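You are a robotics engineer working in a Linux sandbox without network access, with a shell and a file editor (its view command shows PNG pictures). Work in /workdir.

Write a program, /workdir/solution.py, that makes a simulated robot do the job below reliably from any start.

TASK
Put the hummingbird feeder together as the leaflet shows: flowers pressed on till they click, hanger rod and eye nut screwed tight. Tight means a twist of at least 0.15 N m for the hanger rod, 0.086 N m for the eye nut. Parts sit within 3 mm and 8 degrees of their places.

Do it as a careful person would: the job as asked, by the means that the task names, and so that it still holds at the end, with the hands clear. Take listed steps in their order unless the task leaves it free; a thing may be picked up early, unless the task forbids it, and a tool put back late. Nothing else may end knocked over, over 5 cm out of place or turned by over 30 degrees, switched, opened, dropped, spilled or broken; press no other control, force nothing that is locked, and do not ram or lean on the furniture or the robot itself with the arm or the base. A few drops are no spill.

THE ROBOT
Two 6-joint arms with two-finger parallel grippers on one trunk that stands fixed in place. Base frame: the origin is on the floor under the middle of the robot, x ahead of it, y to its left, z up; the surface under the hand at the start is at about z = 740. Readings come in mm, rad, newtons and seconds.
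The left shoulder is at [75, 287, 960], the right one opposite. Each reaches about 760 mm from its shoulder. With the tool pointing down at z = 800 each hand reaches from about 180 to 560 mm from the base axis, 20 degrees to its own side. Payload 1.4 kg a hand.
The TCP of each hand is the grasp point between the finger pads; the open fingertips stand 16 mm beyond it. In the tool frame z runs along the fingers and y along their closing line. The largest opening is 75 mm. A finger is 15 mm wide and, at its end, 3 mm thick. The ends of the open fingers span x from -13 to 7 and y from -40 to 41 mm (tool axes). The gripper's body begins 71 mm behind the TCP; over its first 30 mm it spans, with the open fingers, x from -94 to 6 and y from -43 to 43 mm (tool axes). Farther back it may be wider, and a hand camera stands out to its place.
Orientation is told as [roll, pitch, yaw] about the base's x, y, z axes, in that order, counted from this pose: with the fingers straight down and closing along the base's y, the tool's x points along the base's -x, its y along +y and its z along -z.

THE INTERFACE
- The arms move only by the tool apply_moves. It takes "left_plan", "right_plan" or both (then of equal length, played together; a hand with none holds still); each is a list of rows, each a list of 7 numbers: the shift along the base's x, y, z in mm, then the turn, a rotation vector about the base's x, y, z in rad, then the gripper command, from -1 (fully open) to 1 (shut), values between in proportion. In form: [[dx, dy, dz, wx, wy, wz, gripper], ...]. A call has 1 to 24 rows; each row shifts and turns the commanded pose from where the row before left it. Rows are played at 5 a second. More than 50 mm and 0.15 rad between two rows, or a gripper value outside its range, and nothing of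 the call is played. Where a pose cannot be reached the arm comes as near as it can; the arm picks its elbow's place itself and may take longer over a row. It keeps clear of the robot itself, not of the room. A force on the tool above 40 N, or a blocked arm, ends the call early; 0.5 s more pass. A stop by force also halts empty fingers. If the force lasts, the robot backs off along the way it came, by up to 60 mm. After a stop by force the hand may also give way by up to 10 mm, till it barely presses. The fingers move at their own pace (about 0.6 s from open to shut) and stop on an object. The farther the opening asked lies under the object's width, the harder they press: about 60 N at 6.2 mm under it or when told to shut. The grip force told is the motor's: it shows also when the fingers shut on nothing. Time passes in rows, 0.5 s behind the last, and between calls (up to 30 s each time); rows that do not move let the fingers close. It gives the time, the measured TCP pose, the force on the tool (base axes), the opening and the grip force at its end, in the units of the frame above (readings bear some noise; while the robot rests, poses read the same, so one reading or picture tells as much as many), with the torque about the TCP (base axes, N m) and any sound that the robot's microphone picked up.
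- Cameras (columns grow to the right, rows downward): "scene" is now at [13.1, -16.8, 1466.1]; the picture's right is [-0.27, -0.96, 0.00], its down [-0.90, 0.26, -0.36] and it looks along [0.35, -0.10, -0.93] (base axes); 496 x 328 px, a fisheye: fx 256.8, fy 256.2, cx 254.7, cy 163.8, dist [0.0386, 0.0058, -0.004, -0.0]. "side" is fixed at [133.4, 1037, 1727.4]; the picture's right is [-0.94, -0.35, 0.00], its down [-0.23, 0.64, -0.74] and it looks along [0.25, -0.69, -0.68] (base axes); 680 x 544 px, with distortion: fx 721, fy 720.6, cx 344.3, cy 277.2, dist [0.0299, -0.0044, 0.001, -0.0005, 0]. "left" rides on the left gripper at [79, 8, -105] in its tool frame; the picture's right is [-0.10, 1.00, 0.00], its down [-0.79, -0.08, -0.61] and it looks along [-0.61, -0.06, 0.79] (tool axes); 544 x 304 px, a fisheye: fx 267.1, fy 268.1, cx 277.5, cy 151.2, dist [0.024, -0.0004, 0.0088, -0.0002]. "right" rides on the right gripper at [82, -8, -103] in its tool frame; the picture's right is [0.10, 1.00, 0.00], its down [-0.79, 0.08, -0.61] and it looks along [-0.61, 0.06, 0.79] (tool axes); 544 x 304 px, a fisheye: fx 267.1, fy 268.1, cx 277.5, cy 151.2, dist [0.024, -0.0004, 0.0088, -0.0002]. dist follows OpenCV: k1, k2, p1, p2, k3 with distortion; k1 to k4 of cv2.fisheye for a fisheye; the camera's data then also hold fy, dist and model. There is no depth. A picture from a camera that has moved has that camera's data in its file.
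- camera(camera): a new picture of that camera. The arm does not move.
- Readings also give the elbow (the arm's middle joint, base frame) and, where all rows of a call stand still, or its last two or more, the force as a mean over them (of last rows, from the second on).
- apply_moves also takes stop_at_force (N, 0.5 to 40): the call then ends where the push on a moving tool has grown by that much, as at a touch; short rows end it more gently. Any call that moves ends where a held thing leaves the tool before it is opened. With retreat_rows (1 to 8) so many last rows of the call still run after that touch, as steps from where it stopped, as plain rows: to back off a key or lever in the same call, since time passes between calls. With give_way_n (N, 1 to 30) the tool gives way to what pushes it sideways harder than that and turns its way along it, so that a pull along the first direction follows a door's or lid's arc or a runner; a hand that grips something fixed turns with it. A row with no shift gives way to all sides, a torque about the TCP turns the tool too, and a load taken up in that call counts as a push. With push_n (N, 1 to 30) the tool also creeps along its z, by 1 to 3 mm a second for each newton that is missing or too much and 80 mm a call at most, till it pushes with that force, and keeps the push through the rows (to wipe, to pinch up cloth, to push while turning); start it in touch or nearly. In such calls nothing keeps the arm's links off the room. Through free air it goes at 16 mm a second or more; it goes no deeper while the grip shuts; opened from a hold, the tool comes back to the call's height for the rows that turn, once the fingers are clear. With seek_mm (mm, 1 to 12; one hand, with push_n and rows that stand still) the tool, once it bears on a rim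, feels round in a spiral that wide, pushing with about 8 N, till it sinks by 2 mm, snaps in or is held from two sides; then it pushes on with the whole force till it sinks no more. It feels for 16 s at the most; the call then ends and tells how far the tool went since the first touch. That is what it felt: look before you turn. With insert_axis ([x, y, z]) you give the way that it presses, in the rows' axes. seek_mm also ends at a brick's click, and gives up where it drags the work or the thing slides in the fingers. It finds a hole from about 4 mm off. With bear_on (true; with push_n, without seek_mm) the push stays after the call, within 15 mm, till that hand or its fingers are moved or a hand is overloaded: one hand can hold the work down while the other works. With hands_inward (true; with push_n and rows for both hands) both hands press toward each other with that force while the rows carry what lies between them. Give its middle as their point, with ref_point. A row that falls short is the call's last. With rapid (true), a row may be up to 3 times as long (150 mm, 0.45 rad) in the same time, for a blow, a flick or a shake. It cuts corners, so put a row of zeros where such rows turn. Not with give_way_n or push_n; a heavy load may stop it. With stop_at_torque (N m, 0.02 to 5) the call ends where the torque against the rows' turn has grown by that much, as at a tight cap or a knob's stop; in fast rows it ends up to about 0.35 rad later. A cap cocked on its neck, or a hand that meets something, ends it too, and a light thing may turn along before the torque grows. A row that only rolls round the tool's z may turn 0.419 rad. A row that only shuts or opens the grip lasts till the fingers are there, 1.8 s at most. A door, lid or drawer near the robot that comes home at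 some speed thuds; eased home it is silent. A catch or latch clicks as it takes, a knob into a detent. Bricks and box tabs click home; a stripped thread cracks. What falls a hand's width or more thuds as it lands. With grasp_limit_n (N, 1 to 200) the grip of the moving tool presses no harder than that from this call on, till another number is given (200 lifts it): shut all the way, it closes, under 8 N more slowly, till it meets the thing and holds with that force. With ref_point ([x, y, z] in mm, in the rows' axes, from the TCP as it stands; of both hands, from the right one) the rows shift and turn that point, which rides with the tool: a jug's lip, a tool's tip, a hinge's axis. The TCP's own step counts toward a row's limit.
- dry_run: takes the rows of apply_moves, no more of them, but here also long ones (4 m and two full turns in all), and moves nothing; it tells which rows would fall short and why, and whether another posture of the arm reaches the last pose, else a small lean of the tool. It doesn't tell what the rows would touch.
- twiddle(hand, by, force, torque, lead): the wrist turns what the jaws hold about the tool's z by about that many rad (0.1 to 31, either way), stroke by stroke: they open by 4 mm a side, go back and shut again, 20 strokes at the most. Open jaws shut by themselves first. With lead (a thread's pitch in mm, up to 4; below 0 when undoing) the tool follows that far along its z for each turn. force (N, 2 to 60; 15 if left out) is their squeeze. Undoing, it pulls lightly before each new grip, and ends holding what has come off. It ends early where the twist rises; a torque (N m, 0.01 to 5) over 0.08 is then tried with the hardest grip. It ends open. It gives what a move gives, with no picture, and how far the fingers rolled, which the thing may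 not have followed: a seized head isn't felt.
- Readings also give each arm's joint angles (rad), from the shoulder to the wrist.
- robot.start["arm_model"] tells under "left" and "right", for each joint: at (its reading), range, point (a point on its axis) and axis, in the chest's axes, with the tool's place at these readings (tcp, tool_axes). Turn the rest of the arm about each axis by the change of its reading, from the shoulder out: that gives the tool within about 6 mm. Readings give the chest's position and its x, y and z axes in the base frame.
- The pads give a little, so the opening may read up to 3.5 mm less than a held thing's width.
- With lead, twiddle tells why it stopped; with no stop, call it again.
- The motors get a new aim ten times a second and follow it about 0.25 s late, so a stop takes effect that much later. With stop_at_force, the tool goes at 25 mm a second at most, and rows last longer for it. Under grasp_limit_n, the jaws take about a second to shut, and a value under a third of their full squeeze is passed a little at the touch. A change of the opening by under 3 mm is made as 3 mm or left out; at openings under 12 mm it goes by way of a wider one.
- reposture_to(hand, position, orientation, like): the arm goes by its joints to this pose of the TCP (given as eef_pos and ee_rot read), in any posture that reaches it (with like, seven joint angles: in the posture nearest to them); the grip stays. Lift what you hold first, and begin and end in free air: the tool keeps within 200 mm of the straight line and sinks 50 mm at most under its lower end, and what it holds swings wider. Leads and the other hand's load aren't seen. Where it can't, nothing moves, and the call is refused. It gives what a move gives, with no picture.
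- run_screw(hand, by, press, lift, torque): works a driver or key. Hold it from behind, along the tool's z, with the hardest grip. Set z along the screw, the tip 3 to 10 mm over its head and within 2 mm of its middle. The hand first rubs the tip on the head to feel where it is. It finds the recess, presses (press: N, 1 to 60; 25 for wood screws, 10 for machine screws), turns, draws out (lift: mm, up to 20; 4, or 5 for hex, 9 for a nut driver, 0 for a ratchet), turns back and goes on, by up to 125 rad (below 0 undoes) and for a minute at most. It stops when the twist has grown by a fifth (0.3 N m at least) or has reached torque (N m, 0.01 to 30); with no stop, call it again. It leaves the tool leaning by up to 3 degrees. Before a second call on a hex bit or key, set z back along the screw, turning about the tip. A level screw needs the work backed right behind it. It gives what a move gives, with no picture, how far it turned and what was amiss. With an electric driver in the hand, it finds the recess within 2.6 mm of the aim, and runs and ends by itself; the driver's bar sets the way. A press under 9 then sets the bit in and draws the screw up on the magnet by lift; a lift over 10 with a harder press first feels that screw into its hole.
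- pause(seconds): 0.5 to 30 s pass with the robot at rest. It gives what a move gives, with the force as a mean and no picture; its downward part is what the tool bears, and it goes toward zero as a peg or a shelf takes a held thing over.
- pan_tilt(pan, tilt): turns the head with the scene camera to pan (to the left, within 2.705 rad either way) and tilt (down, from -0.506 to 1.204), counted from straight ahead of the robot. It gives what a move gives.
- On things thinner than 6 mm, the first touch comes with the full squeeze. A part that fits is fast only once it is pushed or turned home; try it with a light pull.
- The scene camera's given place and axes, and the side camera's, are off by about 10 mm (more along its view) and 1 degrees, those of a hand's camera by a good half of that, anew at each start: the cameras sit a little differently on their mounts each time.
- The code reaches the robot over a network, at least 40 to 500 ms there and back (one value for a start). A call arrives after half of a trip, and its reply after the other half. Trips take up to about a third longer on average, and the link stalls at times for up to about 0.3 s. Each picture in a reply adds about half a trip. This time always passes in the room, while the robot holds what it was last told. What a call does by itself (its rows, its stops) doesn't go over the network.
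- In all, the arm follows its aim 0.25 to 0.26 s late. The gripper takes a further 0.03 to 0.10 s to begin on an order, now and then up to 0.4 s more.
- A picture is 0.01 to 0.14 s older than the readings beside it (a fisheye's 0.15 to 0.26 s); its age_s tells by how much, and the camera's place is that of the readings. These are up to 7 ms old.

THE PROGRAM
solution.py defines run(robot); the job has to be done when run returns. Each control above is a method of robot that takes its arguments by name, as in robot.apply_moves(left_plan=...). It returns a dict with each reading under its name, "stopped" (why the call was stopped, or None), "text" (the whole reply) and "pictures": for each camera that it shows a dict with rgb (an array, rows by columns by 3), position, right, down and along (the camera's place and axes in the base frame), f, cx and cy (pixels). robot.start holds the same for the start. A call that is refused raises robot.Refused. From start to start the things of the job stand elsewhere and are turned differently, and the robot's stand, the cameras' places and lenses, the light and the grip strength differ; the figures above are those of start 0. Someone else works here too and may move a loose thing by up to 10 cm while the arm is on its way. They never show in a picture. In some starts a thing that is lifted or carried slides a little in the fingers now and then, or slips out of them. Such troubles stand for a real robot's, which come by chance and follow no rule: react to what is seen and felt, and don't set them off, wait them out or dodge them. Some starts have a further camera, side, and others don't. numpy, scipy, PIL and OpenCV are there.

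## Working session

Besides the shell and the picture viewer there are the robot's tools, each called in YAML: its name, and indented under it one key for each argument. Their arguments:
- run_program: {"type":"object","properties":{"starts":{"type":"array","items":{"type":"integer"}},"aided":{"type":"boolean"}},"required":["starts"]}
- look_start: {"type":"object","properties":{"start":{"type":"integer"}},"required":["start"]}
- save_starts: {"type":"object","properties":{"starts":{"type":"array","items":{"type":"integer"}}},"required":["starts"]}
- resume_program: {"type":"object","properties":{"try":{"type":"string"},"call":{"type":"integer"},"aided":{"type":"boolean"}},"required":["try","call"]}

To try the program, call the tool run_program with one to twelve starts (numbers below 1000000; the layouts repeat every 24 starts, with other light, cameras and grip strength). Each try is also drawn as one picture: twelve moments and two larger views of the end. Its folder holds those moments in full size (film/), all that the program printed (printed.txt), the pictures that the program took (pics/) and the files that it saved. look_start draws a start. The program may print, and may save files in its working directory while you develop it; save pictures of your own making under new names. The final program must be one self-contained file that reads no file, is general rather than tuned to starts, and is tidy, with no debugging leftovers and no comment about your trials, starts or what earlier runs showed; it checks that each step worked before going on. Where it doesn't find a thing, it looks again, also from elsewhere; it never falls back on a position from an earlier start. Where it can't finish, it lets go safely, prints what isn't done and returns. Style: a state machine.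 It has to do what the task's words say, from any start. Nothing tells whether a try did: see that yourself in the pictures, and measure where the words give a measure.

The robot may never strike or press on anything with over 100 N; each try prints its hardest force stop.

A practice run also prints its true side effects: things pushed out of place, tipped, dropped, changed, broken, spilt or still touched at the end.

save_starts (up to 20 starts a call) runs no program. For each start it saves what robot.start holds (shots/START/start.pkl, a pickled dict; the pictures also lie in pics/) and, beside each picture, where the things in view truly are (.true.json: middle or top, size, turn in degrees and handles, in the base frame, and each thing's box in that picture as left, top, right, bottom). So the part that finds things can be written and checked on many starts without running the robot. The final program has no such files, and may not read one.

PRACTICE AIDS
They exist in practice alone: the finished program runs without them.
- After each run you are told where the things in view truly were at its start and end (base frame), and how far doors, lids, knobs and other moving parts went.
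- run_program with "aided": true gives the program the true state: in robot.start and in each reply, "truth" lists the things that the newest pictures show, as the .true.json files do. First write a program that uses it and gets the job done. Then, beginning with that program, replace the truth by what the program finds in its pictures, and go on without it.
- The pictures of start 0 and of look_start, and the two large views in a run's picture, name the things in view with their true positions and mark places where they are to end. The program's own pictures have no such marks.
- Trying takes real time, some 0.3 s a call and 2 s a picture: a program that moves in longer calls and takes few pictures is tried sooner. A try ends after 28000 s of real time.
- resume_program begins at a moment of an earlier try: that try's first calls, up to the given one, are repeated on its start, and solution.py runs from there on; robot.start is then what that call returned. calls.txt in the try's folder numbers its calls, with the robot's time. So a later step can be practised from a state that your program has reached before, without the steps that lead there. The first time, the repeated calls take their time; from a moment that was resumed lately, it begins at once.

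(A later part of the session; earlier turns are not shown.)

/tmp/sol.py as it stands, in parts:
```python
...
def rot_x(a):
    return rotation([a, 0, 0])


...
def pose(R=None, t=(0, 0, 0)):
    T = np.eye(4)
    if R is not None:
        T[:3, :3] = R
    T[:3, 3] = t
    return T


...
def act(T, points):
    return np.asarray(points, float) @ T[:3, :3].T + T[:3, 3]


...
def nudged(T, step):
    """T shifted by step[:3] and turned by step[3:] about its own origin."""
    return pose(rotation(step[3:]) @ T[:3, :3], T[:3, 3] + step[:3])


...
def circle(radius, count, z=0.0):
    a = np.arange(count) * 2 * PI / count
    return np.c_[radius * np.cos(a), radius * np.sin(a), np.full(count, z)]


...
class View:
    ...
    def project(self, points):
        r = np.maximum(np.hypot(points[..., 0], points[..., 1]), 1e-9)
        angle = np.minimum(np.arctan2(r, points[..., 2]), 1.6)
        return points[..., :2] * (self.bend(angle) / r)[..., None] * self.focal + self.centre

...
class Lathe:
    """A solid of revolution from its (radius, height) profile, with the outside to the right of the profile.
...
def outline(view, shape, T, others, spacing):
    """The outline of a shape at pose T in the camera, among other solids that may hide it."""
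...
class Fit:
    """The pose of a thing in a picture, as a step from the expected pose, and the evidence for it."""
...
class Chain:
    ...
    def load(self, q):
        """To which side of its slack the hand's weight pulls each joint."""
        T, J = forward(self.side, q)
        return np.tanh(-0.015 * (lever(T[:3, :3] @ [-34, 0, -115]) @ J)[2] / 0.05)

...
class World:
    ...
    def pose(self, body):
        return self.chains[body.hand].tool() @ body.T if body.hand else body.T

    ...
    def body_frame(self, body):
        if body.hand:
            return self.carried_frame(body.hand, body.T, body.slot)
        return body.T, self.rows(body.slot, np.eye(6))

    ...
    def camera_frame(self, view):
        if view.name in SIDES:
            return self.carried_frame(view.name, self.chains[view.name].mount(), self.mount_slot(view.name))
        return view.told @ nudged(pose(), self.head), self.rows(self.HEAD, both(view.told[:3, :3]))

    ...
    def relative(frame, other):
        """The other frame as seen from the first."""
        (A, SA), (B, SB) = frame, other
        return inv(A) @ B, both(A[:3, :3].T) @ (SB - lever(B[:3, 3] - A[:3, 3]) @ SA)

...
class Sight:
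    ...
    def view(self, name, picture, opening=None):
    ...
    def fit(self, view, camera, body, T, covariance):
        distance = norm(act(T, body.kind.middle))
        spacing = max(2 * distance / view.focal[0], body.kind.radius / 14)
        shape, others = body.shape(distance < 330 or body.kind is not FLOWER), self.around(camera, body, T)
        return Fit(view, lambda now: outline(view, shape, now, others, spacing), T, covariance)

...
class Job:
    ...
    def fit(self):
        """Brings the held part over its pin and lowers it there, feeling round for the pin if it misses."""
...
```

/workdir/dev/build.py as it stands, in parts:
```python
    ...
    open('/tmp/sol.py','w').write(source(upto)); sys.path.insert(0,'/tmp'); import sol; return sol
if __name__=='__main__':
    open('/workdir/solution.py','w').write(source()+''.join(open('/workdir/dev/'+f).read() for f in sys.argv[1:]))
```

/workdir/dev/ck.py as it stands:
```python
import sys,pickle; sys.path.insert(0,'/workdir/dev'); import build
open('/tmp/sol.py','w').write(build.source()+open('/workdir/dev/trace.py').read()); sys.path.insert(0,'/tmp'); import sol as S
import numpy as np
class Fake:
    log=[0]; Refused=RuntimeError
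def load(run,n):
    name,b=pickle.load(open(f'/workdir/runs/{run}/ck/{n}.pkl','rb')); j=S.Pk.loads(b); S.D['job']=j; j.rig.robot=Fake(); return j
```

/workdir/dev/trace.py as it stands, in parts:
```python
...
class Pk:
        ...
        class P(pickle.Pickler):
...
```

```bash
cd /workdir; sed -n 266,300p runs/018_start5/trace.txt | cut -c1-220; for s in 1 2 7 8; do grep "twists" runs/018_start$s/trace.txt | tail -2 | cut -c1-260; done; python - <<'E'
import pickle,numpy as np
np.set_printoptions(precision=3,suppress=True,linewidth=200)
L=pickle.load(open('runs/018_start5/log.pkl','rb'))
for i in range(440,462):
    n,kw,r=L[i]
    if n!='apply_moves': print(i,n); continue
    side='left' if 'left_plan' in kw else 'right'
    print(i,len(kw[side+'_plan']),r[side+'_eef_pos'],r[side+'_ee_rot'],r[side+'_force'],r[side+'_moment'],r[side+'_gripper_width'],r[side+'_gripper_force'])
E
```

```text
 425   look left 0.1s rod:0.59/237/0.7 cove:0.90/35/0.5 +3   rel 0.05 -0.15 h 61.20 tilt -1 -2
 426   settled [  0.2   0.2   0.6  -0.8   3.1 -16.6] rel 0.05 -0.15 h 61.20 tilt -1 -2
 427   fingers 0.0 18.6 34.9 rel 0.05 -0.15 h 61.20 tilt -1 -2
 433   fingers 33.7 33.6 0.1 rel -0.17 1.64 h 59.29 tilt 0 -2
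 433   twists 0.02(8) 0.05(11) 0.10(9) 0.07(10) turned 36.0 rel -0.02 -0.08 h 59.78 tilt -0 -2
 436   look left 0.1s rod:0.57/236/1.2 cove:0.92/34/0.5 +3   rel -0.12 -0.05 h 60.66 tilt -0 -2
 436   settled [ 0.6  0.2  1.7 -4.3 -4.7  9. ] rel -0.12 -0.05 h 60.66 tilt -0 -2
 437   fingers 0.0 18.6 34.8 rel -0.12 -0.05 h 60.66 tilt -0 -2
 444   fingers 33.7 33.9 0.0 rel -8.39 12.86 h 56.09 tilt 25 -34
 444   twists 0.06(10) 0.08(9) 0.26(11) 0.16(11) 0.27(12) turned 39.6 rel -0.01 -0.03 h 58.82 tilt -0 -2
 448   look left 0.1s rod:0.06/228/1.2 cove:0.80/40/1.0 +3   rel -0.32 -0.19 h 59.94 tilt 0 -2
 450   settled [ 0.5  0.   1.  -5.3 -6.4 35.7] rel -0.32 -0.19 h 59.94 tilt 0 -2
 451   fingers 0.0 18.6 34.8 rel -0.32 -0.19 h 59.94 tilt 0 -2
 460   twists 0.26(11) 0.23(12) 0.12(15) 0.25(12) 0.24(14) 0.19(14) 0.31(18) 0.34(18) turned 42.3 rel -2.16 5.55 h 50.97 tilt 6 -15
 460 LEAVE rod t=938
 461   fingers 33.7 33.6 0.0 rel -2.16 5.55 h 50.97 tilt 6 -15
 463   look left 0.1s rod:0.63/118/2.9 cove:0.83/32/1.3 +3   rel -1.10 -1.59 h 53.65 tilt -0 -17
 463 PICK guar t=944 left rest None hold [ 0.  0. 27.] lean 0.00 cant 0.00 cost 0.0
 466   look left 0.0s guar:0.93/54/1.7 +1   
 469   look left 0.0s guar:0.93/54/1.5 +1   
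 470   glide [ 0.1 -0.4 -0.1]  [-0.3, -0.8, 1.9]
 471   look left 0.0s guar:0.90/53/1.2 +1   
 472   settled [ 0.2  0.2 -0.6 -0.4 -0.8 -0.5] 
 473   fingers 0.0 22.6 34.2 
 474   glide [0.9 0.1 4.3]  [0.5, 0.7, -2.3]
 475   look left 0.0s guar:0.93/55/0.2 +1  inhand [ 0.3 -0.1 37. ] [    4.8     5.  -1000. ] 
 475 FIT guar t=964
 477   look left 0.1s guar:0.91/54/0.3 rod:0.78/31/2.2 +3  inhand [ 0.4 -0.1 36.9] [    2.5     5.  -1000. ] 
 480   look left 0.1s guar:0.82/53/0.1 +1  inhand [ 0.4 -0.1 36.9] [    2.7     4.4 -1000. ] rel -0.55 -1.06 h 97.57 tilt 1 4
 482   settled [ 0.1 -0.  -0.8  2.3 -6.3 29.3] rel 0.46 -0.57 h 94.60 tilt 6 2
 483   dip rel -0.45 0.42 h 89.54 tilt 17 -9 [-1.7, 2.7, 4.6]
 484   look left 0.1s guar:0.80/51/0.3 +1  inhand [ 0.4 -0.1 36.9] [    3.5     3.9 -1000. ] rel -0.44 0.41 h 89.55 tilt 16 -9
 485   glide [ 1.6 -1.1  2.5] rel -1.94 1.27 h 92.50 tilt 10 -6 [3.0, -3.0, -0.4]
 486   look left 0.1s guar:0.81/53/0.2 +1  inhand [ 0.4 -0.1 36.9] [    3.9     3.5 -1000. ] rel -1.93 1.27 h 92.50 tilt 10 -6
 494   settled [-0.6  0.4  0.9  3.6  9.9 -3.6] rel 1.72 -1.51 h 92.90 tilt -10 4
 464   twists 0.06(12) 0.06(12) 0.03(11) 0.02(11) turned 36.0 rel -0.16 -0.07 h 59.74 tilt -3 -1
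 476   twists 0.09(12) 0.05(10) 0.17(8) 0.26(13) 0.31(14) 0.28(15) turned 39.2 rel 3.39 -2.66 h 57.88 tilt -12 20
 466   twists 0.06(11) 0.07(11) 0.24(10) 0.12(10) 0.23(10) turned 39.3 rel -0.03 0.03 h 57.77 tilt -0 -2
 482   twists 0.19(9) 0.13(12) 0.23(12) 0.27(12) 0.22(14) 0.20(17) 0.28(19) 0.36(19) turned 42.0 rel 2.08 12.74 h 49.61 tilt -4 -35
 464   twists 0.08(11) 0.10(12) 0.18(10) 0.27(13) 0.21(14) 0.08(16) 0.19(14) turned 39.6 rel -0.09 -0.04 h 56.49 tilt -2 -0
 480   twists 0.26(10) 0.31(12) 0.27(13) 0.18(15) 0.27(18) 0.29(18) 0.33(18) turned 41.4 rel 13.50 -15.30 h 54.49 tilt -38 54
 482   twists 0.24(12) 0.13(12) 0.28(13) 0.25(12) 0.24(13) 0.16(14) 0.31(15) 0.26(15) 0.34(19) turned 43.0 rel 0.05 -0.04 h 56.90 tilt -0 1
 499   twists 0.28(11) 0.24(10) 0.22(14) 0.03(15) 0.21(14) 0.29(16) 0.21(15) 0.30(17) 0.27(18) 0.36(19) 0.34(19) turned 46.1 rel -2.89 -14.39 h 50.21 tilt 11 52
440 12 [288.8, 55.6, 849.4] [0.007, -0.031, -1.588] [1.2, -2.0, 11.0] [0.1, -0.06, 0.26] 18.6 34.4
441 6 [288.9, 55.5, 847.9] [0.009, -0.033, -1.749] [0.6, -1.2, 11.4] [0.01, -0.03, 0.16] 18.3 33.6
442 11 [286.6, 61.8, 846.7] [0.009, -0.021, -2.484] [1.8, -1.1, 12.0] [0.04, 0.01, 0.27] 18.0 32.1
443 5 [287.8, 62.9, 848.0] [0.009, -0.014, -2.482] [0.4, 0.1, 4.2] [-0.03, 0.04, 0.04] 18.0 31.4
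444 4 [287.9, 62.8, 848.1] [0.009, -0.016, -2.482] [1.0, -0.5, 1.2] [0.01, 0.02, -0.01] 33.9 0.0
445 reposture_to
446 20 [290.4, 55.5, 851.9] [-0.019, -0.035, -0.695] [-2.0, 1.9, 0.0] [0.01, -0.03, -0.05] 33.9 0.0
447 20 [294.1, 56.4, 851.6] [-0.031, 0.022, 1.087] [0.8, -1.9, -0.9] [0.01, 0.02, 0.0] 33.9 0.0
448 camera
449 3 [295.1, 59.1, 856.0] [-0.038, 0.023, 1.077] [0.3, -1.0, -1.0] [-0.04, -0.03, 0.04] 33.9 0.0
450 3 [292.9, 60.3, 852.2] [-0.028, 0.019, 1.051] [-2.3, 1.1, 1.9] [-0.03, 0.03, 0.05] 33.9 0.0
451 4 [292.4, 60.7, 852.2] [-0.026, 0.017, 1.046] [-1.4, 0.5, 0.4] [-0.08, 0.01, 0.04] 18.6 34.8
452 12 [292.0, 62.4, 849.0] [-0.012, -0.009, 0.168] [-1.7, 1.0, 11.0] [0.03, 0.01, 0.26] 18.6 34.2
453 6 [291.2, 61.0, 848.1] [-0.012, -0.012, 0.012] [-2.9, 2.8, 12.5] [0.04, -0.01, 0.23] 18.6 34.3
454 6 [290.7, 61.6, 846.5] [-0.012, -0.019, -0.148] [-1.1, 1.9, 15.0] [0.09, 0.03, 0.12] 18.3 32.6
455 12 [286.4, 63.4, 842.5] [0.004, -0.025, -1.028] [1.2, -0.8, 11.6] [0.01, -0.09, 0.25] 18.0 30.8
456 6 [286.8, 62.9, 841.9] [0.0, -0.026, -1.182] [2.3, -1.9, 14.0] [0.03, 0.01, 0.24] 18.0 31.3
457 6 [284.5, 63.0, 840.6] [0.0, -0.031, -1.342] [1.4, -0.7, 14.4] [0.24, -0.13, 0.19] 17.7 34.2
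458 6 [285.2, 64.5, 840.8] [0.005, -0.031, -1.471] [1.7, -1.1, 17.5] [-0.02, -0.19, 0.31] 17.7 33.8
459 6 [285.4, 64.1, 841.0] [0.012, -0.031, -1.621] [2.0, -0.5, 17.7] [0.02, 0.03, 0.34] 17.7 34.9
460 5 [287.1, 65.3, 842.8] [0.019, -0.026, -1.62] [0.1, -0.8, 0.9] [0.03, -0.02, 0.02] 17.7 35.2
461 4 [286.9, 66.3, 843.1] [0.016, -0.024, -1.618] [-0.5, 1.5, 0.2] [0.03, -0.05, 0.0] 33.6 0.0
```

```bash
cd /workdir; awk '$1>=560 && $1<=640' runs/018_start8/trace.txt | cut -c1-200 | head -70
```

```text
 560   dip rel -0.38 -0.53 h 97.28 tilt 20 35 [-1.0, -0.3, 0.1]
 561   glide [ 0.1 -0.1 -1.2] rel -0.49 -0.49 h 69.96 tilt -1 1 [2.9, 3.4, 3.4]
 561 LEAVE moat t=1112
 562   fingers 59.6 59.3 0.0 rel -0.49 -0.49 h 69.96 tilt -1 1
 564   look right 0.1s guar:0.99/59/1.0 rod:0.89/27/0.2 moat:0.71/117/0.2 +4   rel -0.15 -0.61 h 70.26 tilt -1 3
 564 PICK nut t=1116 right rest 1 hold [ 0.   0.  11.2] lean 0.50 cant 0.00 cost 1.2
 567   look right 0.0s nut:0.67/211/1.8 +1   
 570   look right 0.0s nut:0.62/227/0.8 +1   
 571   glide [-1.6 -2.2 -3.4]  [-3.4, -3.1, 1.0]
 572   look right 0.0s nut:0.65/207/1.0 +1   
 576   settled [ 0.2  0.3 -0.2 -1.1  2.4  4.1] 
 577   fingers 0.0 22.8 35.7 
 578   glide [2.1 1.2 9.9]  [0.5, 0.2, -2.8]
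 579   look right 0.0s nut:0.63/159/3.7 +1  inhand [ 6.2 10.8  9.9] [   5.4 -989.3  146.1] 
 579 SET_DOWN nut t=1138
 579   berth [ 510 -120] [ 3.2 -3.8 -8.7]
 582   look right 0.0s nut:0.70/154/2.6 +1  inhand [ 3.6 10.9 12.3] [   6.9 -995.1   98.5] 
 583   settled [ 2.   2.6  1.   2.9 -6.1  5.5] 
 584   glide [ 2.  -0.2  0.1]  [-5.5, -4.0, 0.7]
 585   fingers 42.8 42.7 0.0 
 587   look right 0.5s nut:0.32/183/4.5 +1   
 587 PICK nut t=1153 right rest 1 hold [ 0.  0. 33.] lean 0.05 cant 0.00 cost 0.4
 589   look right 0.1s nut:0.68/179/1.2 +2   
 592   look right 0.1s nut:0.65/202/1.4 +2   
 593   glide [0.3 1.3 0.2]  [-5.9, -2.3, 0.4]
 594   look right 0.0s nut:0.71/202/0.6 +2   
 597   settled [-0.5  0.1 -0.8 -9.8  2.7  6.5] 
 598   fingers 0.0 32.3 36.2 
 599   glide [2.7 1.3 4.8]  [-0.7, -1.0, -3.6]
 600   look right 0.1s nut:0.79/174/0.8 +2  inhand [-30.6   0.8   8.2] [987.8 -28.1 153.3] 
 600 SET_DOWN nut t=1174
 600   berth [ 510 -120] [  0.5   0.3 -10. ]
 602   look right 0.0s nut:0.84/170/0.6 +2  inhand [-30.7   0.9   8.5] [989.2 -33.6 142.8] 
 603   settled [ 0.8 -0.  -1.5  0.8 -0.2  1.3] 
 604   glide [ 1.4 -0.3 -3.4]  [-1.0, 0.1, 2.7]
 605   fingers 46.4 46.2 0.1 
 607   look right 1.0s nut:0.45/177/5.7 +2   
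 607 PICK nut t=1186 right rest 1 hold [ 0.  0. 33.] lean 0.05 cant 0.00 cost 0.4
 610   look right 0.1s nut:0.72/179/0.4 +2   
 613   look right 0.0s nut:0.72/202/0.7 +2   
 614   glide [-0.6 -0.1 -0.8]  [0.6, -0.2, 1.4]
 615   look right 0.0s nut:0.73/205/0.9 +2   
 617   settled [-0.1 -0.  -0.5 -1.6  2.5 -0.3] 
 618   fingers 0.0 32.3 36.9 
 619   glide [2.8 1.1 4.8]  [-0.6, 0.0, -3.5]
 620   look right 0.1s nut:0.84/171/1.1 +2  inhand [-31.4   0.8   7.8] [987.4 -33.2 154.5] 
 620 SET_DOWN nut t=1204
 620   berth [ 510 -120] [  0.5   0.2 -10. ]
 622   look right 0.1s nut:0.85/171/0.4 +2  inhand [-31.3   0.8   7.7] [988.  -35.1 150.5] 
 623   settled [-0.1 -0.6 -2.  -2.2  6.1 -0.9] 
 624   glide [ 1.2  0.  -2.8]  [-8.4, -2.8, 2.2]
 625   fingers 46.4 46.2 0.1 
 627   look right 0.7s nut:0.14/169/0.4 +2   
 627 PICK nut t=1215 right rest 1 hold [ 0.  0. 33.] lean 0.05 cant 0.00 cost 0.4
 629   look right 0.0s nut:0.77/176/0.3 +2   
 632   look right 0.1s nut:0.72/204/1.1 +2   
 633   glide [-0.6 -0.4 -1.3]  [-0.7, -0.6, 1.6]
 634   look right 0.0s nut:0.73/206/0.9 +2   
 637   settled [ 0.6  0.1  0.3 -2.3 -0.2 -4.3] 
 638   fingers 0.0 32.3 36.8 
 639   glide [0.7 0.3 5.1]  [1.1, 0.3, -2.7]
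 640   look right 0.1s nut:0.82/171/1.0 +2  inhand [-32.1   0.9   7.3] [987.7 -34.7 152.4] 
 640 SET_DOWN nut t=1233
 640   berth [ 510 -120] [  0.5   0.2 -10. ]
```

```bash
cd /workdir; cat dev/replay.py dev/mont.py; sed -n 1,348p src/p2_vision.py
```

```text
import pickle,cv2,numpy as np,glob
def load(d):
    L=pickle.load(open(d+'/log.pkl','rb')); files={c:sorted(glob.glob(f'{d}/pics/*_{c}.png'),key=lambda f:int(f.split('/')[-1].split('_')[0])) for c in('left','right','scene','side')}
    for i,(n,k,r) in enumerate(L):
        for c,p in r.get('pictures',{}).items():
            if files[c]: p['file']=files[c].pop(0)
    return L
def pic(p):
    return dict(p,rgb=cv2.imread(p['file'])[:,:,::-1].copy())
import sys, cv2, numpy as np
# usage: mont.py out cols scale rot files...
out, cols, sc, rot = sys.argv[1], int(sys.argv[2]), float(sys.argv[3]), int(sys.argv[4])
ims=[]
for f in sys.argv[5:]:
    crop=None
    if ':' in f: f,c=f.split(':'); crop=list(map(int,c.split(',')))
    im=cv2.imread(f)
    if crop: im=im[crop[1]:crop[3],crop[0]:crop[2]]
    if rot: im=im[::-1,::-1]
    im=cv2.resize(im,None,fx=sc,fy=sc,interpolation=cv2.INTER_CUBIC)
    cv2.putText(im,f.split('/')[-1][:-4],(3,12),0,0.45,(0,255,255),1)
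    ims.append(im)
h=max(i.shape[0] for i in ims); w=max(i.shape[1] for i in ims)
ims=[cv2.copyMakeBorder(i,0,h-i.shape[0],0,w-i.shape[1],0) for i in ims]
while len(ims)%cols: ims.append(np.zeros_like(ims[0]))
cv2.imwrite(out,np.vstack([np.hstack(ims[i:i+cols]) for i in range(0,len(ims),cols)]))


# ---------------------------------------------------------------- pictures

TABLE, RED, GREEN, YELLOW, BRASS, WHITE, WOOD, BLACK, THIN_BRASS = range(9)
# Mean and spread of log(R / G), log(G / B) and log(G), each relative to the table's colour.
COLOURS = np.float32([
    [[0.0, 0.0, -0.05], [0.12, 0.07, 0.35]], [[1.5, 0.0, -1.1], [0.4, 0.17, 0.5]],
    [[-0.1, 0.33, -0.65], [0.2, 0.11, 0.45]], [[0.62, 1.15, 0.0], [0.15, 0.35, 0.4]],
    [[0.68, 1.0, -0.5], [0.22, 0.35, 0.55]], [[0.45, 0.0, 0.2], [0.11, 0.08, 0.3]],
    [[0.75, 0.35, -0.25], [0.12, 0.1, 0.35]], [[0.38, 0.0, -1.15], [0.16, 0.12, 0.4]],
    [[0.26, 0.33, -0.25], [0.12, 0.14, 0.4]]])


def sample(image, uv):
    """Bilinear values of an image at an array of pixel positions."""
    flat = np.float32(uv).reshape(-1, 2)
    padded = np.pad(flat, ((0, 1000 - len(flat) % 1000), (0, 0))).reshape(-1, 1000, 2)
    values = cv2.remap(image, padded, None, cv2.INTER_LINEAR, borderMode=cv2.BORDER_REPLICATE)
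    return values.reshape(-1, *image.shape[2:])[:len(flat)].reshape(uv.shape[:-1] + image.shape[2:])


class View:
    """A fisheye picture with the likelihood of each colour at each pixel."""

    def __init__(self, picture, table_colour):
        self.focal = np.array([picture["f"], picture.get("fy", picture["f"])])
        self.centre = np.array([picture["cx"], picture["cy"]])
        self.dist = np.array(picture["dist"])[:4]
        self.rgb = np.float32(picture["rgb"])
        self.size = np.array(self.rgb.shape[1::-1])
        smooth = cv2.GaussianBlur(self.rgb, (0, 0), 0.6)
        logs = np.log(smooth + 8)
        some = logs[::4, ::4].reshape(-1, 3)
        teal = some[(some[:, 1] - some[:, 0] > 0.18) & (abs(some[:, 1] - some[:, 2]) < 0.16)
                    & (some[:, 1] > 4.4) & (some[:, 1] < 5.4)]
        self.table_colour = np.median(teal, 0) if len(teal) > 0.12 * len(some) else table_colour
        logs -= self.table_colour
        tint = np.stack([logs[..., 0] - logs[..., 1], logs[..., 1] - logs[..., 2], logs[..., 1]], -1)
        odds = np.stack([-0.5 * (((tint - mean) / spread) ** 2).sum(-1) - np.log(spread.prod())
                         for mean, spread in COLOURS])
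        odds = np.exp(0.6 * (odds - odds.max(0)))
        self.colour = np.float32(odds / odds.sum(0))
        self.colour[BRASS] += self.colour[YELLOW] + self.colour[THIN_BRASS] * np.clip(tint[..., 1] / 0.6, 0, 1)
        self.colour[YELLOW] = self.colour[BRASS]
        self.brightness = tint[..., 2]
        self.glare = np.float32((smooth[..., 1] > 238) & (smooth[..., 2] > 170))
        self.blind = np.zeros(self.rgb.shape[:2], np.float32)

    def bend(self, angle):
        u = angle * angle
        return angle * (1 + u * (self.dist[0] + u * (self.dist[1] + u * (self.dist[2] + u * self.dist[3]))))

    def project(self, points):
        r = np.maximum(np.hypot(points[..., 0], points[..., 1]), 1e-9)
        angle = np.minimum(np.arctan2(r, points[..., 2]), 1.6)
        return points[..., :2] * (self.bend(angle) / r)[..., None] * self.focal + self.centre

    def rays(self, uv):
        m = (uv - self.centre) / self.focal
        r = np.maximum(np.linalg.norm(m, axis=-1), 1e-9)
        angles = np.linspace(0, 1.5, 600)
        angle = np.interp(r, self.bend(angles), angles)
        return np.concatenate([m * (np.sin(angle) / r)[..., None], np.cos(angle)[..., None]], -1)

    def shows(self, uv):
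        return ((uv > 3) & (uv < self.size - 4)).all(-1) & (sample(self.blind, uv) < 0.1)

    def slopes(self, points, normals):
        """Pixels that each point moves along its normal for a mm of each camera coordinate."""
        uv = self.project(points)
        return np.stack([((self.project(points + 0.01 * e) - uv) * normals).sum(-1) * 100 for e in np.eye(3)], -1)


# ---------------------------------------------------------------- shapes

class Lathe:
    """A solid of revolution from its (radius, height) profile, with the outside to the right of the profile.

    One of colour -1 hides what is behind it but has no edges that can be relied on.
    """

    def __init__(self, profile, colour, T=None, flush=-1):
        self.profile, self.colour, self.flush = np.array(profile, float), colour, flush
        self.T = pose() if T is None else T
        self.run = np.diff(self.profile, axis=0)
        self.length = np.linalg.norm(self.run, axis=1)
        self.normal = np.c_[self.run[:, 1], -self.run[:, 0]] / self.length[:, None]
        self.level = (self.normal * self.profile[:-1]).sum(1)
        self.face = np.cumsum(np.r_[0, (self.normal[1:] * self.normal[:-1]).sum(1) < 0.83])
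        self.middle = UP * (self.profile[:, 1].min() + self.profile[:, 1].max()) / 2
        self.radius = np.hypot(self.profile[:, 0], self.profile[:, 1] - self.middle[2]).max() + 0.1

    def cast(self, eye, rays):
        """The distance along each ray to the solid, and the face that is hit."""
        depth, face = np.full(len(rays), np.inf), np.zeros(len(rays), int)
        to_middle = self.middle - eye
        near = to_middle @ to_middle - (rays @ to_middle) ** 2 < self.radius ** 2
        if not near.any():
            return depth, face
        d = rays[near]
        a, b, c, dz = (d[:, :2] ** 2).sum(1)[:, None], (d[:, :2] @ eye[:2])[:, None], eye[:2] @ eye[:2], d[:, 2:]
        nr, nz = self.normal.T
        k = self.level - nz * eye[2]
        A, B, C = nr ** 2 * a - (nz * dz) ** 2, nr ** 2 * b + k * nz * dz, nr ** 2 * c - k * k
        root = np.sqrt(np.maximum(B * B - A * C, 0))
        A = np.where(abs(A) < 1e-12, 1e-12, A)
        best = np.inf
        for t in ((-B - root) / A, (-B + root) / A):
            r = np.sqrt(np.maximum(a * t * t + 2 * b * t + c, 0)) - self.profile[:-1, 0]
            z = eye[2] + dz * t - self.profile[:-1, 1]
            along = r * self.run[:, 0] + z * self.run[:, 1]
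            hit = (t > 0) & (abs(r * nr + z * nz) < 1e-3) & (along >= 0) & (along <= self.length ** 2)
            best = np.minimum(best, np.where(hit, t, np.inf))
        depth[near], face[near] = best.min(1), self.face[best.argmin(1)]
        return depth, face

    def edges(self, eye, spacing):
        """Points on the rims and flanks that show as edges from the eye, with tangents and outward normals."""
        distance, bearing = math.hypot(eye[0], eye[1]), azimuth(eye)
        rows = [np.zeros((0, 6))]
        closed = np.allclose(self.profile[0], self.profile[-1])
        for i, (nr, nz) in enumerate(self.normal):
            if (i or closed) and self.profile[i, 0] > 0.3:
                a = np.linspace(0, 2 * PI, max(8, int(2 * PI * self.profile[i, 0] / spacing)), endpoint=False)
                first, second = (self.normal[j, 0] * distance * np.cos(a - bearing) + self.normal[j, 1] * eye[2]
                                 > self.level[j] for j in (i - 1, i))
                a = a[(first ^ second) | (first & second & (self.normal[i - 1] @ self.normal[i] < 0.83))]
                rows.append(np.c_[np.full((len(a), 5), [i, 0, 0, *unit(self.normal[i - 1] + self.normal[i])]), a])
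            rise, count = self.level[i] - nz * eye[2], int(self.length[i] / spacing + 0.5)
            if count and abs(rise) < abs(nr * distance):
                for sign in (-1, 1):
                    a = bearing + sign * math.acos(rise / (nr * distance))
                    rows += [[[i, (k + 0.5) / count, 1, nr, nz, a]] for k in range(count)]
        rows = np.vstack(rows)
        i, cos, sin = rows[:, 0].astype(int), np.cos(rows[:, 5]), np.sin(rows[:, 5])
        points, flanks, normals = (np.c_[v[:, 0] * cos, v[:, 0] * sin, v[:, 1]] for v in (
            self.profile[i] + self.run[i] * rows[:, 1:2], unit(self.run[i]), rows[:, 3:5]))
        return points, np.where(rows[:, 2:3] > 0, flanks, np.c_[-sin, cos, 0 * cos]), normals


def cast(solids, rays):
    """Depth, colour and face of the nearest of the (lathe, pose in the camera) pairs along each ray."""
    depth, colour, face = np.full(len(rays), np.inf), np.full(len(rays), -1), np.full(len(rays), -1)
    for k, (lathe, T) in enumerate(solids):
        d, f = lathe.cast(inv(T)[:3, 3], rays @ T[:3, :3])
        nearer = d < depth
        depth[nearer], colour[nearer] = d[nearer], lathe.colour
        face[nearer] = np.where(f[nearer] == lathe.flush, 9999, f[nearer] + 20 * k)
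    return depth, colour, face


def placed(shape, T):
    return [(lathe, T @ lathe.T) for lathe in shape]


class Outline:
    """Points on the visible edges of a thing, in its own frame, with the colours due on either side."""

    def __init__(self, points, normals, inner, outer, trust):
        self.points, self.normals, self.inner, self.outer, self.trust = points, normals, inner, outer, trust
        golden = np.isin(inner, (YELLOW, BRASS)) & np.isin(outer, (YELLOW, BRASS))
        self.border = (inner != outer) & ~golden

    def only(self, keep):
        return Outline(self.points[keep], self.normals[keep], self.inner[keep], self.outer[keep], self.trust[keep])

    def colour_at(self, images, uv):
        """The likelihood of each point's own colour at its row of pixel positions."""
        values = np.zeros(uv.shape[:-1], np.float32)
        for colour in np.unique(self.inner):
            values[self.inner == colour] = sample(images[colour], uv[self.inner == colour])
        return values


def outline(view, shape, T, others, spacing):
    """The outline of a shape at pose T in the camera, among other solids that may hide it."""
    own = placed(shape, T)
    rows = []
    for lathe, M in own:
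        if lathe.colour >= 0:
            points, tangents, normals = lathe.edges(inv(M)[:3, 3], spacing)
            rows.append(np.c_[act(M, points), tangents @ M[:3, :3].T, normals @ M[:3, :3].T])
    rows = np.vstack(rows)
    rows = rows[view.shows(view.project(rows[:, :3]))]
    lifted = rows[:, :3] + 0.05 * rows[:, 6:]
    rows = rows[cast(own + others, unit(lifted))[0] > np.linalg.norm(lifted, axis=1) - 0.3]
    uv = view.project(rows[:, :3])
    n = unit(view.project(rows[:, :3] + 0.1 * rows[:, 3:6]) - uv)[:, ::-1] * [-1, 1]
    probes = view.rays(np.vstack([uv + k * n for k in (-2.2, -0.25, 0.25, 2.2)]))
    depth, colour, face = (v.reshape(4, -1) for v in cast(own + others, probes))
    clean = (face[0] == face[1]) & (face[2] == face[3])
    thin = (colour[1] != colour[2]) & (colour[0] == colour[3])
    keep = np.where(colour[1] == colour[2], clean & (face[1] != face[2]),
                    thin | (colour[0] == colour[1]) & (colour[3] == colour[2]))
    flip = depth[1] > depth[2]
    n[flip] *= -1
    inner, outer = np.where(flip, colour[2], colour[1]), np.where(flip, colour[1], colour[2])
    trust = np.where(thin, 0.1, np.where(clean, 1, 0.3))
    return Outline(act(inv(T), rows[:, :3]), n, inner, outer, trust).only(keep & (inner >= 0))


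# ---------------------------------------------------------------- fitting outlines to a picture

def find_edges(view, line, uv, reach):
    """How far along its normal the picture's edge lies from each outline point, and how clear it is (0 to 1)."""
    s = np.arange(-int(2 * reach) - 6, int(2 * reach) + 7) * 0.5
    probes = uv[:, None] + line.normals[:, None] * s[:, None]
    along = 0.8 * (line.normals[:, ::-1] * [1, -1])[:, None]
    rgb = sum(sample(view.rgb, probes + k * along) for k in (-1, 0, 1)) / 3
    slope, contrast = np.zeros((2, *probes.shape[:2]))
    slope[:, 2:-2] = np.linalg.norm(rgb[:, 4:] - rgb[:, :-4] + rgb[:, 3:-1] - rgb[:, 1:-3], axis=2) / 3
    own = line.colour_at(view.colour, probes)
    inside = np.maximum(own[:, :-6], own[:, 2:-4])
    contrast[:, 3:-3] = np.where(line.border[:, None], inside - own[:, 6:], np.minimum(own[:, :-6], own[:, 6:]))
    peak = (slope >= np.roll(slope, 1, 1)) & (slope > np.roll(slope, -1, 1)) & (abs(s) <= reach) & (slope > 2.5)
    clear = peak * np.clip(contrast, 0, 1) * slope / (slope + 8)
    i, j = np.arange(len(uv)), np.clip((clear / (1 + (s / reach) ** 2)).argmax(1), 1, len(s) - 2)
    before, top, after = slope[i, j - 1], slope[i, j], slope[i, j + 1]
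    offset = s[j] + 0.25 * np.clip((before - after) / np.minimum(before - 2 * top + after, -1e-6), -1, 1)
    return offset, np.where(clear[i, j] > 0.12, clear[i, j], 0)


def edge_jacobian(view, line, T):
    """Pixels that each outline point moves along its normal for a step of the thing."""
    points = act(T, line.points)
    slopes = view.slopes(points, line.normals)
    return np.c_[slopes, np.cross(points - T[:3, 3], slopes)]


def align(view, line, T, covariance):
    """Slides an outline through the two ways in which its picture is least certain.

    Returns the best step, the colour contrast there, and the doubt in pixels that is left.
    """
    line = line.only(line.border)
    line = line.only(slice(None, None, len(line.points) // 120 + 1))
    values, vectors = np.linalg.eigh(covariance)
    root = vectors * np.sqrt(np.maximum(values, 0))
    _, pixels, ways = np.linalg.svd(edge_jacobian(view, line, T) @ root / math.sqrt(len(line.points) / 2),
                                    full_matrices=False)
    stride = max(1.2, pixels[0] / 8)
    axes = [np.arange(-n, n + 1) * stride / max(p, 1e-6) for p in pixels[:2] for n in [int(3.2 * p / stride)]]
    grid = np.stack(np.meshgrid(*axes), -1).reshape(-1, 2)
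    steps = grid @ ways[:2] @ root.T
    points = act(T, line.points)[:, None]
    uv = view.project(points + steps[:, :3] + np.cross(steps[:, 3:], points - T[:3, 3]))
    images = {c: cv2.GaussianBlur(view.colour[c], (0, 0), 0.5 * stride) for c in np.unique(line.inner)}
    n = line.normals[:, None] * max(stride, 1.5)
    inside = np.maximum(line.colour_at(images, uv - n), line.colour_at(images, uv - n / 2))
    contrast = ((inside - line.colour_at(images, uv + 1.3 * n)) * view.shows(uv)).mean(0)
    best = np.argmax(contrast - 0.008 * (grid ** 2).sum(1))
    return steps[best], contrast[best], max(stride, pixels[2])


def overlap(view, shape, T, others, kind):
    """How well a shape covers the patch of its colour in the picture (0 to 1), and how bright that patch is."""
    middle = act(T, kind.middle)
    half = 1.25 * view.focal[0] * kind.span / norm(middle) + 2
    uv = view.project(middle) + np.stack(np.meshgrid(*[np.linspace(-half, half, 56)] * 2), -1)
    rays = view.rays(uv).reshape(-1, 3)
    depth, colour, _ = (v.reshape(56, 56) for v in cast(placed(shape, T), rays))
    free = view.shows(uv) & (cast(others, rays)[0].reshape(56, 56) >= depth)
    due = cv2.GaussianBlur(np.float32(colour == kind.colour), (0, 0), 0.3 + 20 / half) * free
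    free = free * cv2.dilate(np.float32(due > 0.1), np.ones((15, 15), np.uint8)) * (1 - 0.8 * sample(view.glare, uv))
    seen = sample(view.colour[kind.colour], uv)
    shared = np.minimum(due, seen) * free
    return (shared.sum() / max((np.maximum(due, seen) * free).sum(), 1e-6),
            (shared * sample(view.brightness, uv)).sum() / max(shared.sum(), 1e-6))


class Fit:
    """The pose of a thing in a picture, as a step from the expected pose, and the evidence for it."""

    def __init__(self, view, trace, T, covariance):
        self.step, self.score, self.count, self.surprise = np.zeros(6), 0.0, 0, 0.0
        self.line = trace(T)
        if self.line.border.sum() < 10:
            return
        prior = np.linalg.inv(covariance + np.diag([1e-3] * 3 + [1e-8] * 3))
        self.step, _, doubt = align(view, self.line, T, covariance)
        reaches = [r for r in (7, 5, 3.5) if r < 2 + 2 * doubt] + [2.2, 1.6]
        for reach in reaches:
            now = nudged(T, self.step)
            if reach in (reaches[0], 2.2):
                self.line = trace(now)
            if self.line.border.sum() < 10:
                self.count = self.score = 0
                return
            self.improve(view, now, prior, reach)
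        self.surprise = math.sqrt(self.step @ prior @ self.step)

    def improve(self, view, now, prior, reach):
        line = self.line
        uv = view.project(act(now, line.points))
        offset, clear = find_edges(view, line, uv, reach)
        weight = clear * line.trust * np.where(line.border, 1, 0.6 * (reach < 3)) / 0.3 ** 2
        weight *= min(1, 60 / max(1, (line.trust * (clear > 0)).sum()))
        # Three further unknowns take up what all edges share: a swelling and a shift of the picture.
        J = np.c_[edge_jacobian(view, line, now), line.border, line.normals]
        seen = offset + J[:, :6] @ self.step + 0.15 * line.border
        shared = np.diag([0] * 6 + [1 / 0.25 ** 2, 1 / 0.12 ** 2, 1 / 0.12 ** 2])
        x = np.r_[self.step, 0, 0, 0]
        for _ in range(4):
            w = weight / (1 + ((seen - J @ x) / (0.3 * reach)) ** 2)
            info, pull = (J.T * w) @ J + shared, J.T @ (w * seen)
            x = np.linalg.solve(info + np.pad(prior, (0, 3)), pull)
        self.step = x[:6]
        gain = info[:6, 6:] @ np.linalg.inv(info[6:, 6:])
        self.info, self.pull = info[:6, :6] - gain @ info[6:, :6], pull[:6] - gain @ pull[6:]
        self.matched = (clear > 0) * np.exp(-0.5 * ((seen - J @ x) / 0.8) ** 2)
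        counted = np.where(line.border, 1, 0.3) * np.where(self.matched > 0.3, 1, 1 - 0.8 * sample(view.glare, uv))
        self.count, self.score = int(line.border.sum()), float(self.matched @ counted / counted.sum())


# ---------------------------------------------------------------- the fingers as seen by the hand's camera

FINGER = np.array([[-61.23, 3.03, -46.73], [-15.27, -0.04, 3.57], [-3.85, 0.1, 16.57], [6.31, 0.18, 16.7],
                   [7.34, 2.45, 15.97], [7.55, 7.19, -11.59], [8.4, 19.29, -42.97]])


def nominal_mount(side):
    along = unit([-0.609, -0.0594 * SIDES[side], 0.791])
    down = unit(np.cross(along, [-0.097 * SIDES[side], 0.995, 0]))
    return pose(np.array([np.cross(down, along), down, along]).T, [79, 7.6 * SIDES[side], -104.5])


def finger_outline(view, T, opening):
    """The outline of both fingers, for the tool at pose T in the camera."""
    points, normals = [], []
    for sign in (-1, 1):
        corners = (FINGER + [0, opening / 2, 0]) * [1, sign, 1]
        for a, b, count in zip(corners, corners[1:], (24, 5, 3, 2, 12, 14)):
            points.append(a + np.outer((np.arange(count) + 0.5) / count, b - a))
            run = view.project(act(T, points[-1] + 0.001 * (b - a))) - view.project(act(T, points[-1]))
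            normals.append(unit(run)[:, ::-1] * [sign, -sign])
    points, normals = np.vstack(points), np.vstack(normals)
    return Outline(points, normals, np.full(len(points), BLACK), np.full(len(points), -1), np.ones(len(points)))


def hide_hand(view, T, opening):
    """Marks the pixels that the fingers and the gripper's body cover."""
    corners = np.vstack([FINGER, [[9, 26, -52], [12, 33, -72], [-90, 33, -72], [-90, 3, -72]]])
    finger = np.vstack([np.linspace(a, b, 6) for a, b in zip(corners, np.roll(corners, -1, 0))]) + [0, opening / 2, 0]
    body = np.vstack([np.linspace([10, -75, -62], [10, 75, -62], 12), np.linspace([10, 75, -110], [10, -75, -110], 12)])
    for polygon in (finger, finger * [1, -1, 1], body):
        cv2.fillPoly(view.blind, [np.int32(view.project(act(T, polygon)).round())], 1)
    view.blind = cv2.dilate(view.blind, np.ones((7, 7), np.uint8))
```

```bash
cd /workdir; cat > dev/ovl.py <<'E'
# usage: ovl.py out half scale run:call:name[:bodyidx] ...   overlay of the model at a checkpoint on its newest picture
import sys,glob,json,cv2,pickle; sys.path.insert(0,'/workdir/dev')
from ck import *
def getview(j,run,n):
    L=pickle.load(open(f'/workdir/runs/{run}/log.pkl','rb'))
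    import replay
    L=replay.load(f'/workdir/runs/{run}'); base=getattr(getview,'base',0); i=n-base
    while L[i][0]!='camera': i-=1
    (c,p),=L[i][2]['pictures'].items(); p=replay.pic(p)
    return j.sight.view(c,p,L[i][2][c+'_gripper_width'] if c in S.SIDES else None)
def draw(j,v,b,half,sc):
    cam=j.world.camera_frame(v); T,H=j.world.relative(cam,j.world.body_frame(b))
    f=j.sight.fit(v,cam[0],b,T,H@j.world.P@H.T+np.diag([.3]*3+[1e-4]*3)); T=S.nudged(T,f.step)
    c=v.project(S.act(T,b.kind.middle)); x0,y0=(c-half).astype(int)
    im=cv2.warpAffine(np.uint8(v.rgb[:,:,::-1]),np.float32([[sc,0,-x0*sc],[0,sc,-y0*sc]]),(2*half*sc,2*half*sc),flags=cv2.INTER_CUBIC)
    for p,m,bd in zip(v.project(S.act(T,f.line.points)),f.matched,f.line.border):
        cv2.circle(im,tuple(((p-[x0,y0])*sc).round().astype(int)),1,((0,255,0) if bd else (255,255,0)) if m>0.4 else ((0,0,255) if bd else (255,0,255)),-1)
    cv2.putText(im,'%.2f'%f.score,(3,14),0,0.5,(0,255,255),1); return im
if __name__=='__main__':
    half,sc=int(sys.argv[2]),int(sys.argv[3]); ims=[]
    for a in sys.argv[4:]:
        run,n,k=a.split(':'); j=load(run,int(n)); ims.append(draw(j,getview(j,run,int(n)),j.world.bodies[int(k)],half,sc))
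    cols=min(len(ims),3)
    while len(ims)%cols: ims.append(ims[0]*0)
    cv2.imwrite(sys.argv[1],np.vstack([np.hstack(ims[i:i+cols]) for i in range(0,len(ims),cols)]))
E
rm -f /tmp/m.png; ls runs/018_start8/ck | sort -n | awk '$1>560 && $1<700' | tr '\n' ' '; python dev/ovl.py /tmp/m.png 60 4 018_start8:579:11 018_start8:600:11 018_start8:607:11
```

```text
58.pkl 69.pkl 561.pkl 564.pkl 579.pkl 587.pkl 600.pkl 607.pkl 620.pkl 627.pkl 640.pkl 648.pkl 662.pkl 669.pkl 684.pkl 693.pkl Traceback (most recent call last):
  File "/workdir/dev/ovl.py", line 22, in <module>
    run,n,k=a.split(':'); j=load(run,int(n)); ims.append(draw(j,getview(j,run,int(n)),j.world.bodies[int(k)],half,sc))
                                                                ~~~~~~~^^^^^^^^^^^^^^
  File "/workdir/dev/ovl.py", line 10, in getview
    return j.sight.view(c,p,L[i][2][c+'_gripper_width'] if c in S.SIDES else None)
                            ~~~~~~~^^^^^^^^^^^^^^^^^^^^
KeyError: 'right_gripper_width'
```

View /tmp/m.png

```text
The path /tmp/m.png does not exist. Please provide a valid path.
```

```bash
cd /workdir; sed -i "s/L\[i\]\[2\]\[c+'_gripper_width'\]/j.arms[c].opening/" dev/ovl.py; rm -f /tmp/m.png; python dev/ovl.py /tmp/m.png 60 4 018_start8:579:11 018_start8:600:11 018_start8:607:11
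```

```text
(no output)
```

View /tmp/m.png

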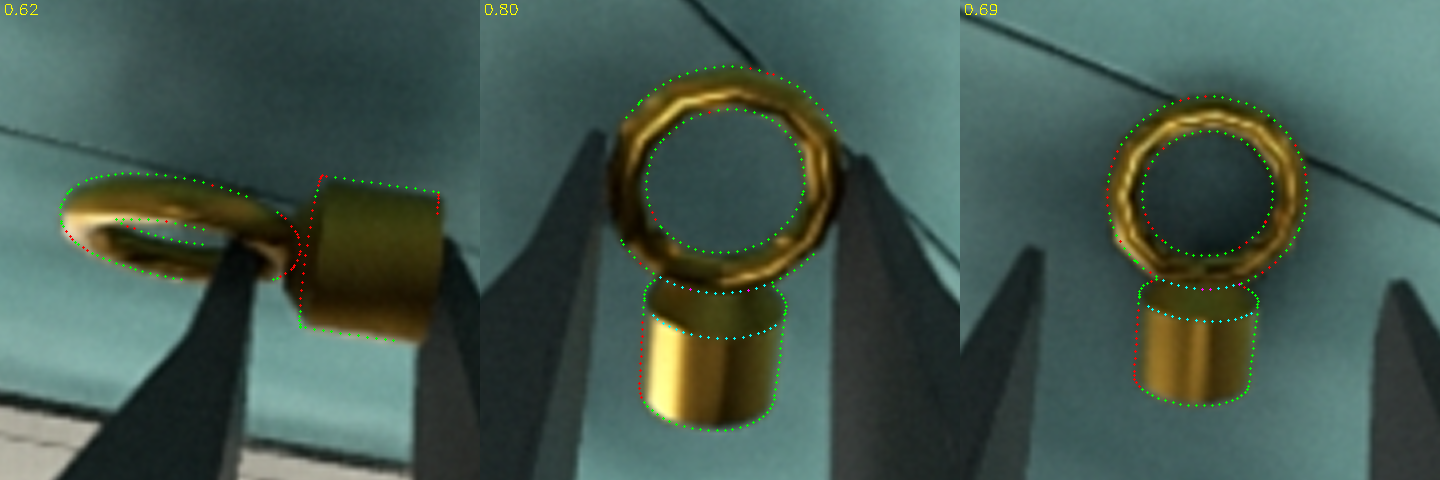

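```bash
cd /workdir; cat > dev/t_nutfit.py <<'E'
import sys,glob,os; sys.path.insert(0,'/workdir/dev')
from ovl import *
import replay,functools
replay.load=functools.lru_cache(replay.load)
data=[]
for run in ('018_start1','018_start2','018_start5','018_start7','018_start8'):
    ns=sorted(int(os.path.basename(f)[:-4]) for f in glob.glob(f'/workdir/runs/{run}/ck/*.pkl'))
    k=0
    for n in ns:
        if n<560: continue
        j=load(run,n); b=j.world.bodies[11]
        if not b.hand or b.lost: continue
        v=getview(j,run,n); cam=j.world.camera_frame(v); T,H=j.world.relative(cam,j.world.body_frame(b))
        f=j.sight.fit(v,cam[0],b,T,np.diag([2.]*3+[1e-3]*3))
        if f.score>0.5: data.append((v,S.nudged(T,f.step))); k+=1; print(run,n,'%.2f'%f.score,b.T[:3,2].round(2),end=' | ')
        if k>=4: break
def shape(p):
    r,h,cr,cz,ez,eR,er=p
    return [S.Lathe([(4.17,3),(4.17,0),(r,0),(r,h),(cr,cz),(0,cz)],S.BRASS),S.Lathe(S.circle(er,12)[[*range(12),0],:2]+[eR,0],S.BRASS,S.pose(S.rot_x(S.PI/2),[0,0,ez]))]
def sc(p):
    sh=shape(p); out=[]
    for v,T in data:
        f=S.Fit(v,lambda now:S.outline(v,sh,now,[],1.0),T,np.diag([1.]*3+[3e-4]*3)); out.append(f.score)
    return np.mean(out)
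p=np.array([10,15.2,3.5,18.5,33,13.4,2.8]); best=sc(p); print(best)
for st in (0.5,0.25,0.12,0.12):
    for i in range(7):
        for s in (1,-1):
            while 1:
                q=p.copy(); q[i]+=s*st*(3 if i==2 else 1); c=sc(q)
                if c>best+1e-3: p,best=q,c
                else: break
    print(p.round(2).tolist(),best)
E
timeout 550 python dev/t_nutfit.py
```

```text
018_start1 575 0.89 [-0.8 -0.   0.6] | 018_start1 597 0.71 [0.  1.  0.1] | 018_start1 617 0.75 [1.  0.  0.2] | 018_start1 639 0.73 [1.  0.  0.2] | 018_start2 564 0.75 [ 0.2 -0.9  0.2] | 018_start2 585 0.85 [ 1.  -0.   0.2] | 018_start2 625 0.86 [ 1.  -0.   0.2] | 018_start2 645 0.81 [1.  0.  0.2] | 018_start5 603 0.83 [-0.7  0.   0.7] | 018_start5 625 0.75 [ 0.1 -1.   0.2] | 018_start5 647 0.79 [ 1.  -0.   0.2] | 018_start5 665 0.78 [ 1.  -0.   0.2] | 018_start7 580 0.74 [ 0.1 -1.   0.2] | 018_start7 601 0.74 [ 1.  -0.1  0.1] | 018_start7 620 0.75 [ 1.  -0.1  0.1] | 018_start7 641 0.76 [ 1.  -0.   0.1] | 018_start8 579 0.62 [ 0.  -1.   0.1] | 018_start8 600 0.80 [ 1.  -0.   0.1] | 018_start8 620 0.84 [ 1.  -0.   0.1] | 018_start8 640 0.82 [ 1.  -0.   0.1] | 0.7959028203797159
[9.5, 15.2, 5.0, 19.0, 33.0, 13.4, 2.8] 0.8093721014713411
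[9.75, 15.45, 5.0, 19.0, 33.0, 13.4, 2.8] 0.8163910949257815
[9.75, 15.45, 5.0, 19.0, 33.0, 13.52, 2.68] 0.8220199742825601
[9.75, 15.45, 4.64, 19.0, 33.0, 13.52, 2.68] 0.8234241471701989
```

```bash
cd /workdir; for s in 1 2 5 7 8; do grep -m1 -B9 "not closed" runs/018_start$s/trace.txt | cut -c1-150 | grep -v "look" ; echo; done
```

```text
1390   fingers 46.4 46.2 0.1 
1392 PICK nut t=2670 left rest 1 hold [ 0.  0. 33.] lean 0.00 cant 0.00 cost 0.4
1399   glide [0.9 0.4 0.3]  [-1.6, -0.6, 1.6]
1404   settled [-2.9  0.5 -3.2  0.6  8.1 11.3] 
1405   fingers 0.0 4.6 50.3 
1405 TROUBLE Trouble('the fingers have not closed on the eye nut')

 592   fingers 46.4 46.4 0.1 
 594 PICK nut t=1145 left rest 1 hold [ 0.  0. 33.] lean 0.00 cant 0.00 cost 0.4
 601   glide [-1.2  0.2 -2.7]  [-0.5, 0.0, 1.6]
 606   settled [-3.   0.9 -2.6  3.  15.   5.7] 
 607   fingers 0.0 7.2 38.2 
 607 TROUBLE Trouble('the fingers have not closed on the eye nut')

 749   fingers 46.4 46.4 0.2 
 751 PICK nut t=1416 left rest 1 hold [ 0.  0. 33.] lean 0.00 cant 0.00 cost 0.4
 758   glide [-0.1 -0.7 -0.1]  [-0.4, -0.2, 1.2]
 763   settled [-2.4 -0.7 -3.   0.5 10.2 -8.9] 
 764   fingers 0.0 6.4 46.9 
 764 TROUBLE Trouble('the fingers have not closed on the eye nut')

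 686   fingers 46.4 46.3 0.1 
 688 PICK nut t=1214 left rest 1 hold [ 0.  0. 33.] lean 0.05 cant 0.00 cost 0.4
 694   glide [ 4.3 -1.3  3.3]  [-6.7, 2.2, 2.3]
 699   settled [-4.9  1.4 -5.2  6.6 16.1  4.9] 
 700   fingers 0.0 0.0 20.7 
 700 TROUBLE Trouble('the fingers have not closed on the eye nut')

1490   fingers 46.4 46.2 0.1 
1492 PICK nut t=2429 right rest 1 hold [ 0.  0. 33.] lean 0.05 cant 0.00 cost 0.4
1498   glide [-0.3  0.2 -0.7]  [-0.2, -0.7, 2.0]
1503   settled [-3.7 -1.  -4.4 -6.2 15.   7. ] 
1504   fingers 0.0 7.1 40.7 
1504 TROUBLE Trouble('the fingers have not closed on the eye nut')
```

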